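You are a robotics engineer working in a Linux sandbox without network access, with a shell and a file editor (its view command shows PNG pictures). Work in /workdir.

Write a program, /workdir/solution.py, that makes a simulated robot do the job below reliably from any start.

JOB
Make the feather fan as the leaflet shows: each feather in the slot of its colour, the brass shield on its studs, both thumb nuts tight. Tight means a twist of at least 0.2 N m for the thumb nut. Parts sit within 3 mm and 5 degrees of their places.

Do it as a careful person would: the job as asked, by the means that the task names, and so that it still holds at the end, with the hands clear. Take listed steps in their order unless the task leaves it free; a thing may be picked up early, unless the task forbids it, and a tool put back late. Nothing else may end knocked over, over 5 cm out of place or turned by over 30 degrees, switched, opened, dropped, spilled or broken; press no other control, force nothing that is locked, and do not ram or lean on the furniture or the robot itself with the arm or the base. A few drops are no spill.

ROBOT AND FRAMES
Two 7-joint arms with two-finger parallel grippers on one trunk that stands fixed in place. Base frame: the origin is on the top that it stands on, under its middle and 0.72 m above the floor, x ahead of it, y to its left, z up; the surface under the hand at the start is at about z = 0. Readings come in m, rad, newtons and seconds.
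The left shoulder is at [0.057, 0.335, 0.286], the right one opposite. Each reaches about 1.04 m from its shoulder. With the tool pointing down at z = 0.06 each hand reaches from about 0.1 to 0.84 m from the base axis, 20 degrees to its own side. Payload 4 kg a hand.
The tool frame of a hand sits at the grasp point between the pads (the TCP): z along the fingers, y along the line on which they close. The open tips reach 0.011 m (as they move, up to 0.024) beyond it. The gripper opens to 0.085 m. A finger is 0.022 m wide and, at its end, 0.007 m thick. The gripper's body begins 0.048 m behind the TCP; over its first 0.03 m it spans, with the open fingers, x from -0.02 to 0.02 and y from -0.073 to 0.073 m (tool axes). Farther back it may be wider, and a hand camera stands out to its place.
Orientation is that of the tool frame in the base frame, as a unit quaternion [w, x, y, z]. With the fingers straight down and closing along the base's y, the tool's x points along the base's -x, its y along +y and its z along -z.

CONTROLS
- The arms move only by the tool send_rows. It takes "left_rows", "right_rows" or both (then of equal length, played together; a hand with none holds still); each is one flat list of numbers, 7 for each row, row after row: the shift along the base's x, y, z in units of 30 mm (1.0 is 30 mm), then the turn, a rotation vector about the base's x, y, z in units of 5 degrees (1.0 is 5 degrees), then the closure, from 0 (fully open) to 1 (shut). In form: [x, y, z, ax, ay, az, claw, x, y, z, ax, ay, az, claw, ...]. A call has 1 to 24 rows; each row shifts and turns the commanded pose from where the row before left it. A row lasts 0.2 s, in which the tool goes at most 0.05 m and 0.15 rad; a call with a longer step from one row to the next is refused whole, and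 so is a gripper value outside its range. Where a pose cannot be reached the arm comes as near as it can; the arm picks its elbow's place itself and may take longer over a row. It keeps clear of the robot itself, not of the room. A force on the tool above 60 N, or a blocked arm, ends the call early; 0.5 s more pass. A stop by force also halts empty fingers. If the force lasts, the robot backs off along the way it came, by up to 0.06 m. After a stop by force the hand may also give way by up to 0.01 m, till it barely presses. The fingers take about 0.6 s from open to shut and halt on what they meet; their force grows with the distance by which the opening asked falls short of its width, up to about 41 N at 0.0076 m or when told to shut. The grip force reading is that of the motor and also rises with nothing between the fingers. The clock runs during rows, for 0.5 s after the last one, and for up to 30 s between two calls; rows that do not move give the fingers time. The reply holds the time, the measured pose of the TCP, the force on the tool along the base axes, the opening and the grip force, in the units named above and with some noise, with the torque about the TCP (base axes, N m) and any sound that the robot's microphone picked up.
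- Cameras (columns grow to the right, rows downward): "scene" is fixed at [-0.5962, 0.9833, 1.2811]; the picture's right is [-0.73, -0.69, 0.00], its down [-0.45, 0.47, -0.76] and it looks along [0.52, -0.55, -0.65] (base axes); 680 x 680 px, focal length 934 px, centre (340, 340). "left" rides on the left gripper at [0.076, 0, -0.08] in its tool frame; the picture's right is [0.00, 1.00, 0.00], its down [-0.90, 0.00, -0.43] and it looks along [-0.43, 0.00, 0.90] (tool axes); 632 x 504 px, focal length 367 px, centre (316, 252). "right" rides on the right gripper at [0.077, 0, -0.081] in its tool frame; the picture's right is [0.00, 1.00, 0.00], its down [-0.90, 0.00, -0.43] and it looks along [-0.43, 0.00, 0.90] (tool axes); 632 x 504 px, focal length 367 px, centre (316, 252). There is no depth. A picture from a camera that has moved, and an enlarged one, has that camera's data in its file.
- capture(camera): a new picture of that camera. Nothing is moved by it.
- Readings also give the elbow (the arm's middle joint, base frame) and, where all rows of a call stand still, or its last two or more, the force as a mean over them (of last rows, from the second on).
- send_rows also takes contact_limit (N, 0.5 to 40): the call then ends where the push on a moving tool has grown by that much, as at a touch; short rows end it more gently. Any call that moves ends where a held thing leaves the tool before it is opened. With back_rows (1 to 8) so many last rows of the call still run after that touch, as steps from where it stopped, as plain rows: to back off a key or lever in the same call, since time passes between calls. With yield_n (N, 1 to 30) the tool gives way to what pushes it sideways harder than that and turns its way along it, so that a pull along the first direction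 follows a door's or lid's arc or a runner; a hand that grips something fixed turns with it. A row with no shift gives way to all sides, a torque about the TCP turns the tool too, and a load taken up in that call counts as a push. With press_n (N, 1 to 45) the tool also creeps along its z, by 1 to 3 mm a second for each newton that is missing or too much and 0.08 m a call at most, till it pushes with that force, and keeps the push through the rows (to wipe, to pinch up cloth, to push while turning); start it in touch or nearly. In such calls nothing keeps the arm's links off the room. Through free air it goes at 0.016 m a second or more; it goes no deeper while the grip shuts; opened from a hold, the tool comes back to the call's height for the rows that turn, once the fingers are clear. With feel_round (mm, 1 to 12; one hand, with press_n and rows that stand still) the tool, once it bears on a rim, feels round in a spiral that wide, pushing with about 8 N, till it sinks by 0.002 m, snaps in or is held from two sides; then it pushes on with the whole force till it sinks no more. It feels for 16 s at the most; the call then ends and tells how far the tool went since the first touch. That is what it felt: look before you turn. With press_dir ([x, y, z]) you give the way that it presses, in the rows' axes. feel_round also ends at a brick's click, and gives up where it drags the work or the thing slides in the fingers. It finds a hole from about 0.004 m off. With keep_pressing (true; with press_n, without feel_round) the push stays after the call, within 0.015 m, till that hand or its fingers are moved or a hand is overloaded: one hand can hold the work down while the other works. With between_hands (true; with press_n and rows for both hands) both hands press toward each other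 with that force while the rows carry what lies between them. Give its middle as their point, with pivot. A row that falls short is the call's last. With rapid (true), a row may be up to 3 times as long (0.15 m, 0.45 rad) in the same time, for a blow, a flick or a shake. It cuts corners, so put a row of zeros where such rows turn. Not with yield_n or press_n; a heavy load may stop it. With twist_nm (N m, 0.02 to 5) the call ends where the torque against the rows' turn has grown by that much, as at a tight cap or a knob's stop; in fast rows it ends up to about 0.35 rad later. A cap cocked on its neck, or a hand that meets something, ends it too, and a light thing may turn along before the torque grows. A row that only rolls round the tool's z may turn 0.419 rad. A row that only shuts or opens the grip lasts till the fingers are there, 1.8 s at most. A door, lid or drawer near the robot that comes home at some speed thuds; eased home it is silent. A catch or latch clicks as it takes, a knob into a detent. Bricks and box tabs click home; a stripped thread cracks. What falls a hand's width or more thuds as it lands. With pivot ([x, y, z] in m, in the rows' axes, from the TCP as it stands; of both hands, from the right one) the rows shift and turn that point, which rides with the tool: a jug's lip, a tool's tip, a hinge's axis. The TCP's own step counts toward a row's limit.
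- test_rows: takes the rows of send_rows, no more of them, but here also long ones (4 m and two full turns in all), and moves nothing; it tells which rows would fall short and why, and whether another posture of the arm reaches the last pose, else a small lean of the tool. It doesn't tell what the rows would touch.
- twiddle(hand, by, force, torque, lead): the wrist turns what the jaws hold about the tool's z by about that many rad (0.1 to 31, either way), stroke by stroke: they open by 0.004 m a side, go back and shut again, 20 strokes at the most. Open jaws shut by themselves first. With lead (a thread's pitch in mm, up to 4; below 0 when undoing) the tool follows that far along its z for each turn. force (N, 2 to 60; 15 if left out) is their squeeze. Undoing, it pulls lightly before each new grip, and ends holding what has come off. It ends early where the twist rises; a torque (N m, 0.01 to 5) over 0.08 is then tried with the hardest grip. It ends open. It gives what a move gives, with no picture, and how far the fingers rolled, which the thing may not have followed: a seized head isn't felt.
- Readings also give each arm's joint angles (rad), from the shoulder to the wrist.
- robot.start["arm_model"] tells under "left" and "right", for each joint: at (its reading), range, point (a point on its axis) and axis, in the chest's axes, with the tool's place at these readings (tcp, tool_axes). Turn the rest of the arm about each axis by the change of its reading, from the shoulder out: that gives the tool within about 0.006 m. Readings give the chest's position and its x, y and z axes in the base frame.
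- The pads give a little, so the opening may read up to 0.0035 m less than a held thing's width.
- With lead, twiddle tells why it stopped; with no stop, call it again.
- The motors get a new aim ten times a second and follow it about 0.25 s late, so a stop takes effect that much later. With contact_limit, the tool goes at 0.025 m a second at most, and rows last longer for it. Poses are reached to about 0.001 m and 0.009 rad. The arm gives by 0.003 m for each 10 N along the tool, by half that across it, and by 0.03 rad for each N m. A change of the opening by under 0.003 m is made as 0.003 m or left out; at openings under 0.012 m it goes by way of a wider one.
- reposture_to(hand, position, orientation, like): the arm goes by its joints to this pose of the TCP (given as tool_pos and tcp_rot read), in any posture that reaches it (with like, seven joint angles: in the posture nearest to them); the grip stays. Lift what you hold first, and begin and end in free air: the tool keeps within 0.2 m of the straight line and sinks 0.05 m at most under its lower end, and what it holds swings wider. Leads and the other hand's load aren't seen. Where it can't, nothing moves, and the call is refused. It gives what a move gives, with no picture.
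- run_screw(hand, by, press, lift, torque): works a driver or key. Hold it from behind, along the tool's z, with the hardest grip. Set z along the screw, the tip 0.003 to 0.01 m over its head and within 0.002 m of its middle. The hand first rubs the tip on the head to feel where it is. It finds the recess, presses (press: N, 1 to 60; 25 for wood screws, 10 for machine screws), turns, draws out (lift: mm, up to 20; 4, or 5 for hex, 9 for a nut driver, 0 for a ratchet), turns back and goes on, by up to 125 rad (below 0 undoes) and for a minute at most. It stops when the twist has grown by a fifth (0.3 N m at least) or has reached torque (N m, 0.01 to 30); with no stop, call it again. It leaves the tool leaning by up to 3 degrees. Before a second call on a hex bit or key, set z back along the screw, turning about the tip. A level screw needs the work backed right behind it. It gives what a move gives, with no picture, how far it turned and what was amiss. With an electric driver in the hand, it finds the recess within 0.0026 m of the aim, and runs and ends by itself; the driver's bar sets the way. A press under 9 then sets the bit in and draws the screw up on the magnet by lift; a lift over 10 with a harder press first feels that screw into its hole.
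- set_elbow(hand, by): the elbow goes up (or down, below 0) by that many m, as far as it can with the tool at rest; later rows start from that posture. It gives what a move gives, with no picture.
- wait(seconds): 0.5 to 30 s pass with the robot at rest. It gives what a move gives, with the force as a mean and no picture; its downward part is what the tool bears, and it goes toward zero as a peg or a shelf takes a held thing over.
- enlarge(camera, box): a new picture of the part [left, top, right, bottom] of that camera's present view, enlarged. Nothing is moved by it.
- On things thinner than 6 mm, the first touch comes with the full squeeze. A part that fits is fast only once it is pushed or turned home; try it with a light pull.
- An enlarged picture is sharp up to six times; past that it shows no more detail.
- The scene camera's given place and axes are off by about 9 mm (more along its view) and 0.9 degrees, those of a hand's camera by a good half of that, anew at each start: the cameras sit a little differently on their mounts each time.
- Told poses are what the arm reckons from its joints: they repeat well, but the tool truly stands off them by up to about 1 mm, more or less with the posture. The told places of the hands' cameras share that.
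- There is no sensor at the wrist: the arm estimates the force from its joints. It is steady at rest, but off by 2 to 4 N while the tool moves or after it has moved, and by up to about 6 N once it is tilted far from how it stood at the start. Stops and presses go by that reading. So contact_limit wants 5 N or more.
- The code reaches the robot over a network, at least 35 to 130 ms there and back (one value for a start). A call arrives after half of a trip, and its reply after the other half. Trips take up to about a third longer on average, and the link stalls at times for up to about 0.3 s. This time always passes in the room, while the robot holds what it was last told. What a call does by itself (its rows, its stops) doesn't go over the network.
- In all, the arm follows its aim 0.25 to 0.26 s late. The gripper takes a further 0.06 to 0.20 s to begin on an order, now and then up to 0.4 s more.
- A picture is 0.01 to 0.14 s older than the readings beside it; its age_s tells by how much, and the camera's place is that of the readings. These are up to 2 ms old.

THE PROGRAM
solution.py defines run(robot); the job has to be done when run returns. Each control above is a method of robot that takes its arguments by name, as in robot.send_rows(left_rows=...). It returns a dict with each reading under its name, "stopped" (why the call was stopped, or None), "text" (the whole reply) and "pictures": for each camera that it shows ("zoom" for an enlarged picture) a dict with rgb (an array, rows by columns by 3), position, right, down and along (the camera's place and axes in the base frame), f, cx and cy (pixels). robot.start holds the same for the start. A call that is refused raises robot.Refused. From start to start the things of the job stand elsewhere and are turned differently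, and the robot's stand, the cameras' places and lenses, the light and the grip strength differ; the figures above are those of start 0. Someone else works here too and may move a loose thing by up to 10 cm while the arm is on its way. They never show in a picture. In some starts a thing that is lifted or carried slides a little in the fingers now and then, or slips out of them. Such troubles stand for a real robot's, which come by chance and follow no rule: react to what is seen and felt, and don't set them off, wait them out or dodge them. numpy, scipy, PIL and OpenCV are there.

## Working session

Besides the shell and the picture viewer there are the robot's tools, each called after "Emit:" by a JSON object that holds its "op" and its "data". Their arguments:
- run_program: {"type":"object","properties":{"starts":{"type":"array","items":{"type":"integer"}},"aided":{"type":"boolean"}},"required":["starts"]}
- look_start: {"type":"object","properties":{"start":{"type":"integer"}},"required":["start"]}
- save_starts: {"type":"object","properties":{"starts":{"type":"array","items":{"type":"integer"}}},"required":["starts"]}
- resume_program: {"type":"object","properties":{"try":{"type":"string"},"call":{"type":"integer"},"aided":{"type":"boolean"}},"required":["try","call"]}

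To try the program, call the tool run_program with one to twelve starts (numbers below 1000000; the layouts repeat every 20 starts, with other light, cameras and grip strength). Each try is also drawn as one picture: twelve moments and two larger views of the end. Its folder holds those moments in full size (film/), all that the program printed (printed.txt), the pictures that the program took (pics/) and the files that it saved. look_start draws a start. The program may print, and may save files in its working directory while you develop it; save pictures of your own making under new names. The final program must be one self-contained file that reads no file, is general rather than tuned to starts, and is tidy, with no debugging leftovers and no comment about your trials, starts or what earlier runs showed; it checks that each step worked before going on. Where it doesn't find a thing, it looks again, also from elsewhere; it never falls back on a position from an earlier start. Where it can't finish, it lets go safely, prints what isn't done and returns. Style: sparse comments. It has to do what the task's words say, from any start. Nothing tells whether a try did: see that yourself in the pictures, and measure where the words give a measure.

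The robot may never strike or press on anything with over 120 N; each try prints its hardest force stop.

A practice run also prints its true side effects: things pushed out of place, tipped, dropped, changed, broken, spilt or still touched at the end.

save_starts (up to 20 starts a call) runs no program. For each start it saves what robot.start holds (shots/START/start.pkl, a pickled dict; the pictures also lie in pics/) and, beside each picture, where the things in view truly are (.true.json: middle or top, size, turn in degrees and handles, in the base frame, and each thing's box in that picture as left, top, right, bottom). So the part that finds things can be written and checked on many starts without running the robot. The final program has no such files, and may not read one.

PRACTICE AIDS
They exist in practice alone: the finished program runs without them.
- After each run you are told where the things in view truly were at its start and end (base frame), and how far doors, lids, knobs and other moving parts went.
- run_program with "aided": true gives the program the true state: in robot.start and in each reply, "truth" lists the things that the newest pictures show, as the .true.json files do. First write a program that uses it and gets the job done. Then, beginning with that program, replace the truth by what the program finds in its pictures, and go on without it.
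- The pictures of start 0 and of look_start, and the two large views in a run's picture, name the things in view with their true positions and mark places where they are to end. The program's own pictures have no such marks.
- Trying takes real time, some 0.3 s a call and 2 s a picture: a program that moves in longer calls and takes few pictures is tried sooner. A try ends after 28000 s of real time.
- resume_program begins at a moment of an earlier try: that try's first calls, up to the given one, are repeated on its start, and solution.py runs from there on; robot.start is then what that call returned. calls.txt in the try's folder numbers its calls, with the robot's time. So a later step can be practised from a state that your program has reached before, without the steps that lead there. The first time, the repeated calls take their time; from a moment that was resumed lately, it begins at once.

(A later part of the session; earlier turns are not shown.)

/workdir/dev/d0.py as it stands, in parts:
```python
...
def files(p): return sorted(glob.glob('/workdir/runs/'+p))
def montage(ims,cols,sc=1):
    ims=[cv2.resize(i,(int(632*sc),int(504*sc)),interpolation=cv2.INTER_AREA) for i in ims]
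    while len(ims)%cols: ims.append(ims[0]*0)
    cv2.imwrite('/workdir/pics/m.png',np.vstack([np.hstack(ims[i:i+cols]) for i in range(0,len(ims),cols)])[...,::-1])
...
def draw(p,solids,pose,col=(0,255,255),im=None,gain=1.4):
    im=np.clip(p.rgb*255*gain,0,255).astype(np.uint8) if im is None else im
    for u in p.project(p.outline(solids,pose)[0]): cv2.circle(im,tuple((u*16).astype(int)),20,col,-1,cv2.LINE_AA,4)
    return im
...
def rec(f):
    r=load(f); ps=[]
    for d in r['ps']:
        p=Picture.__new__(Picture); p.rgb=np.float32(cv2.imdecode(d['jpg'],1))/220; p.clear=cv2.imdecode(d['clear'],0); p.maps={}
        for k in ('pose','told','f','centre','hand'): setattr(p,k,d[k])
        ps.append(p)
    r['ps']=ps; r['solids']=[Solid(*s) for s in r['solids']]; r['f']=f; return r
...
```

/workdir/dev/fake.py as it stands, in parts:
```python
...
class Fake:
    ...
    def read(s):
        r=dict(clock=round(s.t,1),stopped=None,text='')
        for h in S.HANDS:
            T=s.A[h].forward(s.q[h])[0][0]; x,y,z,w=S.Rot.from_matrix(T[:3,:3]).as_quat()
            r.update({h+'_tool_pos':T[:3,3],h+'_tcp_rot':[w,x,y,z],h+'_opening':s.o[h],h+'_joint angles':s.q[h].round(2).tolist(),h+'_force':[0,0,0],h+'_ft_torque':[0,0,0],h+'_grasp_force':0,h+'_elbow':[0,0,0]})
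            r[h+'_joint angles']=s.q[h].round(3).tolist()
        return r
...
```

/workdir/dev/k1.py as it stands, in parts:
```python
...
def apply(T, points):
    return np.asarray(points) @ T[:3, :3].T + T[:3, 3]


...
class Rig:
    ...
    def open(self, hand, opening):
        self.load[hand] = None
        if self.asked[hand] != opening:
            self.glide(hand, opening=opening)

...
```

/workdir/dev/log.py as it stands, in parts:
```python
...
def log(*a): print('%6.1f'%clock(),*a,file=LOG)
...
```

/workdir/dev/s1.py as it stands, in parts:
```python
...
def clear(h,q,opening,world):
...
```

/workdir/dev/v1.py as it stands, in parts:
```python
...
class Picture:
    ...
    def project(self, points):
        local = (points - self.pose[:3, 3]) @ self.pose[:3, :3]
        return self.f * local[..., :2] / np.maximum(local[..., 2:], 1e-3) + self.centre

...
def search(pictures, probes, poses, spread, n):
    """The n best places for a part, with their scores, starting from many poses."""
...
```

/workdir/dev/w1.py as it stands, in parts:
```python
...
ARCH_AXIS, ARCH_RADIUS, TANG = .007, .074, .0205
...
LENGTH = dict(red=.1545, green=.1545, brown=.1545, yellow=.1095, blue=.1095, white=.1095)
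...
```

```bash
cd /workdir/dev; cat >> d0.py <<'E'
def zoomed(p,solids,pose,gain=1.1):
    im=np.clip(p.rgb*255*gain*(.55+.45*p.clear[...,None]),0,255).astype(np.uint8)
    return draw(p,solids,pose,im=im) if solids else im
E
cat > c16.py <<'E'
exec(open('d0.py').read())
ims=[]
for f in files('020_start%s/p*.pkl'%sys.argv[1]):
    r=rec(f); p=r['ps'][1]; im=zoomed(p,None,None); 
    for z in (-TANG,LENGTH[r['colour']]): cv2.drawMarker(im,tuple(p.project(apply(r['pose'],z*Z)).astype(int)),(255,0,255),cv2.MARKER_CROSS,14,2)
    cv2.putText(im,'%s %s %s f%d'%(f[-8:-4],r['hand'],r['colour'],p.f),(4,22),0,.8,(255,255,0),2); ims.append(im)
montage(ims[:16],4,.7)
E
python c16.py 31; sed -e 's/  */ /g' ../runs/020_start30/log.txt | grep -E "##|# |MISHAP|pair|seized|DONE|examined|REFUSED" | cut -c1-120 | tail -52
```

```text
 794.5 # let_go call 507 real 1091
 794.5 # set_down call 507 real 1091
 812.2 REFUSED reposture_to it found no way there; nothing moved [1.41, 0.13, -0.01, 2.5, -1.9, -0.87, 0.61] [-0.49, -0.
 831.6 # follow_foot call 515 real 1137
 841.8 # fill call 519 real 1145
 841.8 # recover call 519 real 1145
 867.9 examined [ 276.3 -144. 16.5 -101.7 44.6 96.7] true-est [ 0.4 0.9 -0.4] yaw -138.0 tilt 93
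 867.9 # pick_up call 531 real 1167
 897.0 seized left (-180, 45) 0.0122 26.3
 899.4 REFUSED reposture_to it found no way there; nothing moved [1.86, -0.62, 1.28, 2.4, 0.26, 0.76, 1.7] [1.52, 0.62, 
 910.5 REFUSED reposture_to it found no way there; nothing moved [1.86, -0.62, 1.28, 2.4, 0.26, 0.76, 1.7] [1.51, 0.0, 0
 921.2 pair 169 true-est [-0.4 1.3 -0.1] yaw -89.0 tilt 1
 934.3 DONE true-est [ 1.4 -0.2 0. ] yaw -90.0 tilt 2
 934.3 ## blue [302.0, -357.0] -> [379.0, -267.0] right (165, 30) call 559 real 1240
 950.0 seized right (165, 30) 0.0118 26.9
 955.0 pair 175 true-est [-1.2 -0.4 -0.3] yaw -90.0 tilt 1
1001.9 MISHAP insert the blue feather does not go in [0.0156, 0.0118]
1004.0 # let_go call 635 real 1329
1004.0 # set_down call 635 real 1329
1015.4 MISHAP set_down the part slipped in the right hand [0.0156, 0.0]
1015.4 # let_go call 638 real 1343
1019.5 # follow_foot call 640 real 1346
1032.3 # fill call 644 real 1358
1032.3 # recover call 644 real 1358
1059.5 examined [ 396.2 -180.8 17.1 -104.4 42.8 99.1] true-est [ 0.7 1.2 -0.5] yaw -135.0 tilt 93
1059.5 # pick_up call 658 real 1382
1079.4 seized left (0, 90) 0.0122 27.0
1081.8 # let_go call 667 real 1403
1081.8 # set_down call 667 real 1403
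1093.0 # recover call 671 real 1417
1134.4 examined [ 409.4 -109.8 16.2 128. 6.9 -121. ] true-est [-0.4 1.6 1.3] yaw -85.0 tilt 93
1134.4 # pick_up call 686 real 1453
1163.7 seized left (-180, 30) 0.0122 26.8
1171.6 REFUSED reposture_to it found no way there; nothing moved [0.72, -0.22, 0.65, 2.29, -0.95, 0.68, -0.18] [1.74, 0.
1183.8 pair 215 true-est [0.6 0.8 0.4] yaw -88.0 tilt 0
1197.1 DONE true-est [0. 1.2 0. ] yaw -90.0 tilt 1
1197.1 ## blue [301.0, 388.0] -> [298.0, -235.0] left (-165, 30) call 715 real 1532
1208.4 seized left (-165, 30) 0.0118 26.7
1219.7 pair 221 true-est [ 0.4 0.6 -0.2] yaw -91.0 tilt 1
1231.7 DONE true-est [ 1.6 -1.7 0. ] yaw -90.0 tilt 2
1231.7 ## blue [298.0, -235.0] -> -16 left (-15, 30) call 736 real 1581
1246.6 seized left (-15, 30) 0.0118 26.8
1253.1 pair 227 true-est [ 1.8 0. -0.5] yaw -92.0 tilt 17
1265.5 DONE true-est [-1.1 -4.4 -0.7] yaw -90.0 tilt 20
1265.5 ## white [300.0, 326.0] -> [300.0, 266.0] left (-105, 42) call 759 real 1634
1284.9 seized left (-105, 42) 0.0118 26.5
1289.3 pair 233 true-est [-1. 2.3 -0.3] yaw -90.0 tilt 1
1301.2 DONE true-est [-0. 0.4 0. ] yaw -90.0 tilt 1
1301.2 ## white [300.0, 266.0] -> 0 right (15, 35) call 781 real 1683
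1318.8 seized right (15, 35) 0.0118 26.9
1324.2 pair 239 true-est [0.2 0.3 0.4] yaw -91.0 tilt 2
1336.5 DONE true-est [ 2.1 -0.7 -1.5] yaw -90.0 tilt 2
```

View /workdir/pics/m.png

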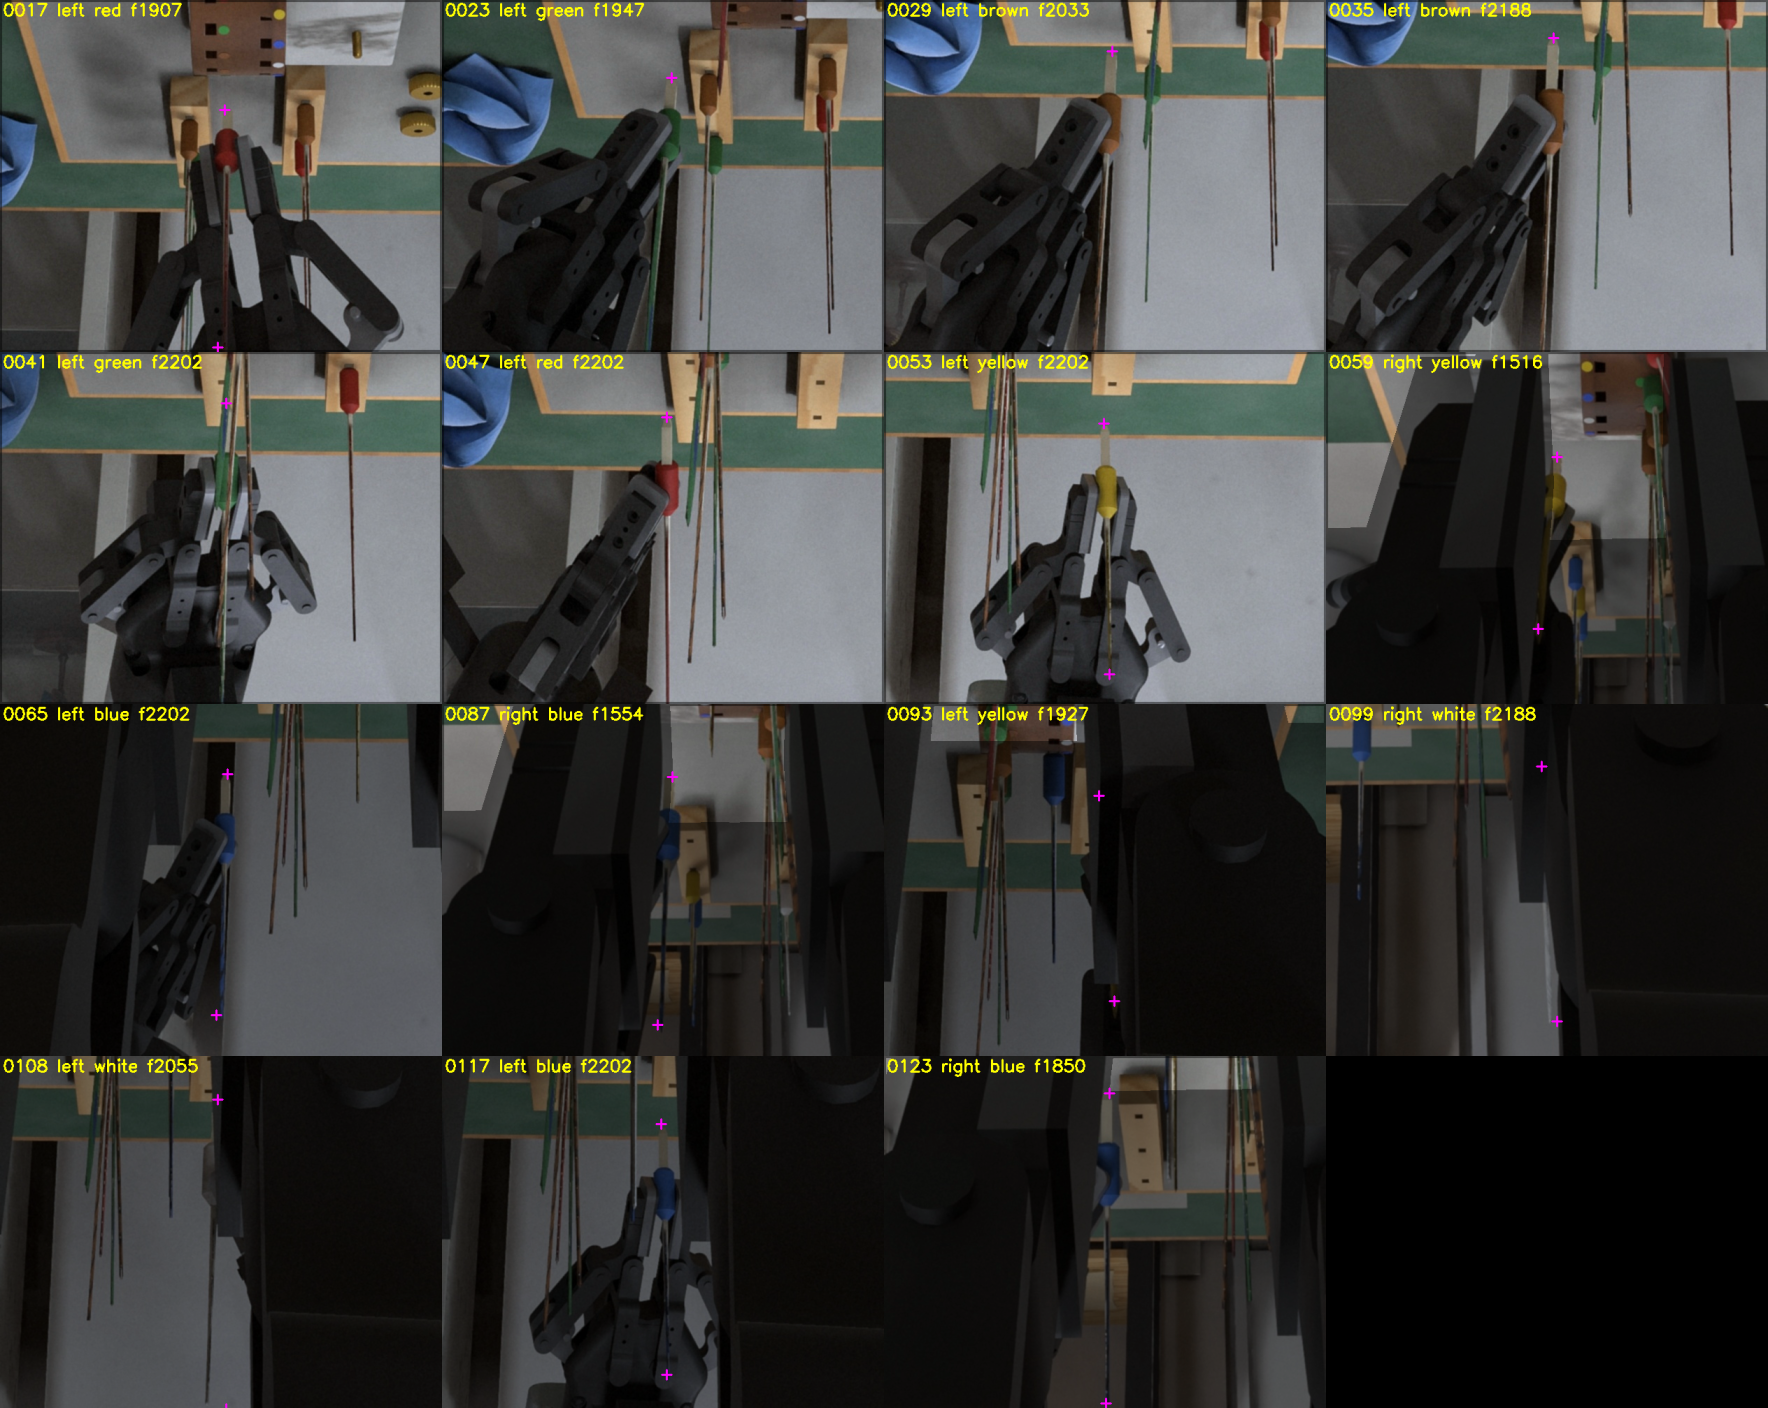

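```bash
cd /workdir/dev; cat > att.py <<'E'
import re,sys,glob
for f in sorted(glob.glob('../runs/%s/log.txt'%sys.argv[1])):
    L=[re.sub(' +',' ',l.strip()) for l in open(f)]; blocks=[]
    for l in L:
        if '##' in l or ' # ' in l: blocks.append([])
        if blocks: blocks[-1].append(l)
    for b in blocks:
        n=sum('held true' in l for l in b)
        if n>=int(sys.argv[2]):
            print(f[-15:-8],b[0][:70]); out=[]
            for l in b:
                if 'held true' in l: out.append('\n    '+l.split('true-est ')[1].replace('yaw ','').replace('tilt ',''))
                elif ' stop ' in l and ': ' in l and 'contact_limit' in l: out.append('|L%s r%s'%(re.search(r": (\d+)}",l)[1],(re.search(r'row (\d+)',l) or '??')[1]))
                elif 'insert<deliver' in l: out.append('|c'+l.split('align ')[1].replace('insert<deliver ',''))
                elif 'IN u' in l or 'MISHAP' in l or 'side' in l: out.append('|'+l.split(' ',1)[1][:70])
            print('    refits',[l.split('align ')[1].replace('refit<insert ','') for l in b if 'refit<insert' in l][:2],*out[:int(sys.argv[3])])
E
python att.py '020_*' 4 20
```

```text
start30 586.9 ## white [379.0, -326.0] -> [379.0, -267.0] right (165, 30) call
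    refits ['95 0.37 [-0.8 -1. -0.6 -0.8 -0.2 0.7]', '96 0.32 [ 0.4 -0. 0. -0.3 0.4 0.3]'] 
    [-1.5 -1.5 -1.3] -90.0 1 o 0.0118 |L6 r6 |c98 0.26 [ 1.4 -0.1 0.4 -0.1 1. -0. ] 
    [ 0.7 -2.2 -1.3] -89.0 1 o 0.0118 |L6 r7 |c101 0.26 [ 0.9 0. 0.3 -0.2 0.9 0. ] 
    [ 1.2 -1.6 -0.8] -89.0 2 o 0.0118 |L6 r6 |c104 0.28 [-0. -0.1 0.3 -0.1 0.7 0. ] 
    [ 1.7 -2.5 -0.7] -89.0 2 o 0.0118 |L6 r7 |c107 0.29 [-0.2 0.3 0.3 -0. 0.2 0. ] 
    [ 0.6 -2.1 -1. ] -89.0 1 o 0.0118 |L6 r7 |c110 0.28 [-0.4 -0.2 0.5 -0. 0.5 -0.1] 
    [ 0.3 -1.8 -1.3] -89.0 1 o 0.0118 |L6 r6 |c113 0.26 [ 1.3 0.2 0.2 -0.2 0.8 0. ] 
    [ 0. -2. -0.7] -89.0 1 o 0.0118 |L6 r6
start30 711.4 # pick_up call 428 real 988
    refits ['132 0.34 [-1.3 -1.4 -1.1 0.2 0.6 -0.6]', '133 0.26 [-0.5 0.3 0.5 -0.2 0.8 -0.3]'] 
    [ 0.4 -2.1 -0.5] -87.0 0 o 0.0118 |L6 r7 |c135 0.20 [-0.4 -0.3 0.1 -0.2 -1. 0.3] 
    [-1. -1.6 -0.5] -88.0 1 o 0.0118 |L6 r5 |c138 0.26 [-0.5 0.3 0.5 0. 2.3 0.3] 
    [ 1.2 -2.4 -0.6] -88.0 1 o 0.0118 |L6 r8 |c141 0.20 [-1.1 -0.3 -0.4 0.4 -1.9 0. ] 
    [-2.9 -2. -1.7] -89.0 2 o 0.0118 |L6 r5 |c144 0.20 [ 3.2 -0.1 0.2 -0.2 1.2 0. ] 
    [ 0.5 -2.3 -1. ] -89.0 1 o 0.0118 |L6 r8 |c147 0.20 [-1.1 -0.1 -0.3 0.1 -0.8 -0.1] 
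    [ 0.2 -2.8 -2.8] -89.0 3 o 0.0118 |L6 r4 |c150 0.26 [ 3.8 -0.5 0.6 -0.9 -3. -0. ] 
    [ 0.4 -1.4 -0.8] -89.0 1 o 0.0118 |L6 r5
start30 934.3 ## blue [302.0, -357.0] -> [379.0, -267.0] right (165, 30) call 
    refits ['176 0.42 [-1.3 -0.2 -0.8 -0.6 -0.6 0.5]', '177 0.29 [ 0.4 -1.1 0.4 -0.2 0. 0.2]'] 
    [-1.1 -2.3 -1.5] -90.0 1 o 0.0118 |L6 r6 |c179 0.30 [ 1.7 0.5 -0.1 0.8 2.7 -0.4] 
    [ 4.3 -3.7 0.5] -89.0 3 o 0.0118 |L6 r8 |c182 0.32 [-0.3 0.3 -0.1 0.1 0.3 -0.1] 
    [ 3.5 -3.8 -0.4] -89.0 3 o 0.0118 |L6 r7 |c185 0.30 [-0.2 0.4 -0.1 0. -0. -0. ] 
    [ 4. -4. 0.9] -88.0 3 o 0.0118 |L6 r7 |c188 0.29 [ 0.4 0. -0.1 -0. 0.3 0. ] 
    [ 4.9 -3.7 0.2] -89.0 3 o 0.0118 |L6 r7 |c191 0.33 [-0.7 -0.1 -0.1 -0.1 0.1 -0.1] 
    [ 3.7 -4. 0.4] -89.0 3 o 0.0118 |L6 r7 |c194 0.32 [-0.2 -0.1 0. -0.1 0. -0.1] 
    [ 4.1 -4.1 -0.1] -88.0 3 o 0.0118 |L6 r8
start31 372.7 ## blue [298.0, -234.0] -> [379.0, 356.0] left (-165, 30) call 2
    refits ['66 0.40 [-1. 0.8 1.2 0.1 2.8 -0. ]', '67 0.36 [-0.1 -0.3 0.2 0.2 0.5 0.1]'] 
    [2.6 0.9 0.8] -90.0 0 o 0.0117 |L6 r7 |c69 0.30 [-0.4 -0.3 -0. -0.1 -0.1 -0.3] 
    [3.2 1. 0.1] -89.0 0 o 0.0117 |L7 r4 
    [3.7 1.6 0.1] -90.0 3 o 0.0117 |L7 r5 |L18 r4 
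    [4.3 1.4 0.8] -89.0 4 o 0.012 |L6 r7 |c76 0.32 [-0.2 -0.3 -0.1 -0.4 -1.3 -0.3] 
    [ 1.6 0.4 -0.7] -89.0 1 o 0.012 |L6 r7 |c79 0.36 [ 0.2 0.1 -0.1 -0.2 0.2 -0.3] 
    [ 1.9 0.9 -0.5] -89.0 1 o 0.012 |L6 r7 |c82 0.36 [ 0.3 -0.3 -0.3 -0. 0.7 -0.1] 
    [2.3 1.3 0.2] -88.0 1 o 0.012 |L7 r6 |IN u=-0.2
```

```bash
cd /workdir; ls dev; wc -l dev/*.py; cat dev/build.sh 2>/dev/null || cat build.sh
```

```text
att.py
ba.py
base.py
base2.py
build.sh
c1.py
c10.py
c11.py
c12.py
c13.py
c14.py
c15.py
c16.py
c2.py
c3.py
c4.py
c5.py
c6.py
c7.py
c8.py
c9.py
cal2.pkl
ctl.py
d0.py
dry.py
e19.py
e20.py
fake.py
j0.py
j1.py
k1.py
kin.py
log.py
m2.py
meas.py
mont.py
mounts.pkl
old
r2.py
r3.py
r4.py
reach.py
rect.py
s1.py
s2.py
sh.py
st.py
t1.py
t2.py
t3.py
t4.py
t5.py
t6.py
v1.py
v2.py
w1.py
x0.py
x1.py
x2.py
x3.py
x4.py
x5.py
    16 dev/att.py
    45 dev/ba.py
    66 dev/base.py
   124 dev/base2.py
    21 dev/c1.py
    11 dev/c10.py
    17 dev/c11.py
    15 dev/c12.py
    10 dev/c13.py
     3 dev/c14.py
    13 dev/c15.py
     7 dev/c16.py
    25 dev/c2.py
    17 dev/c3.py
    20 dev/c4.py
    20 dev/c5.py
    35 dev/c6.py
    18 dev/c7.py
    12 dev/c8.py
    30 dev/c9.py
    29 dev/ctl.py
    59 dev/d0.py
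    35 dev/dry.py
    19 dev/e19.py
    14 dev/e20.py
    33 dev/fake.py
    73 dev/j0.py
   548 dev/j1.py
   360 dev/k1.py
    40 dev/kin.py
   101 dev/log.py
    10 dev/m2.py
    12 dev/meas.py
    11 dev/mont.py
     9 dev/r2.py
    14 dev/r3.py
    16 dev/r4.py
    44 dev/reach.py
    38 dev/rect.py
    53 dev/s1.py
    23 dev/s2.py
     8 dev/sh.py
    16 dev/st.py
    26 dev/t1.py
    17 dev/t2.py
    26 dev/t3.py
     4 dev/t4.py
    18 dev/t5.py
    15 dev/t6.py
   228 dev/v1.py
   138 dev/v2.py
    72 dev/w1.py
    41 dev/x0.py
    41 dev/x1.py
    16 dev/x2.py
    51 dev/x3.py
   127 dev/x4.py
    34 dev/x5.py
  2944 total
#!/bin/sh
# build.sh [extra dev files]: without arguments gives the final program
cd /workdir/dev; cat k1.py w1.py v1.py v2.py j0.py j1.py "$@" > /workdir/solution.py; python -m pyflakes /workdir/solution.py 2>/dev/null; python -c "import ast;ast.parse(open('/workdir/solution.py').read())"; wc -l /workdir/solution.py
```

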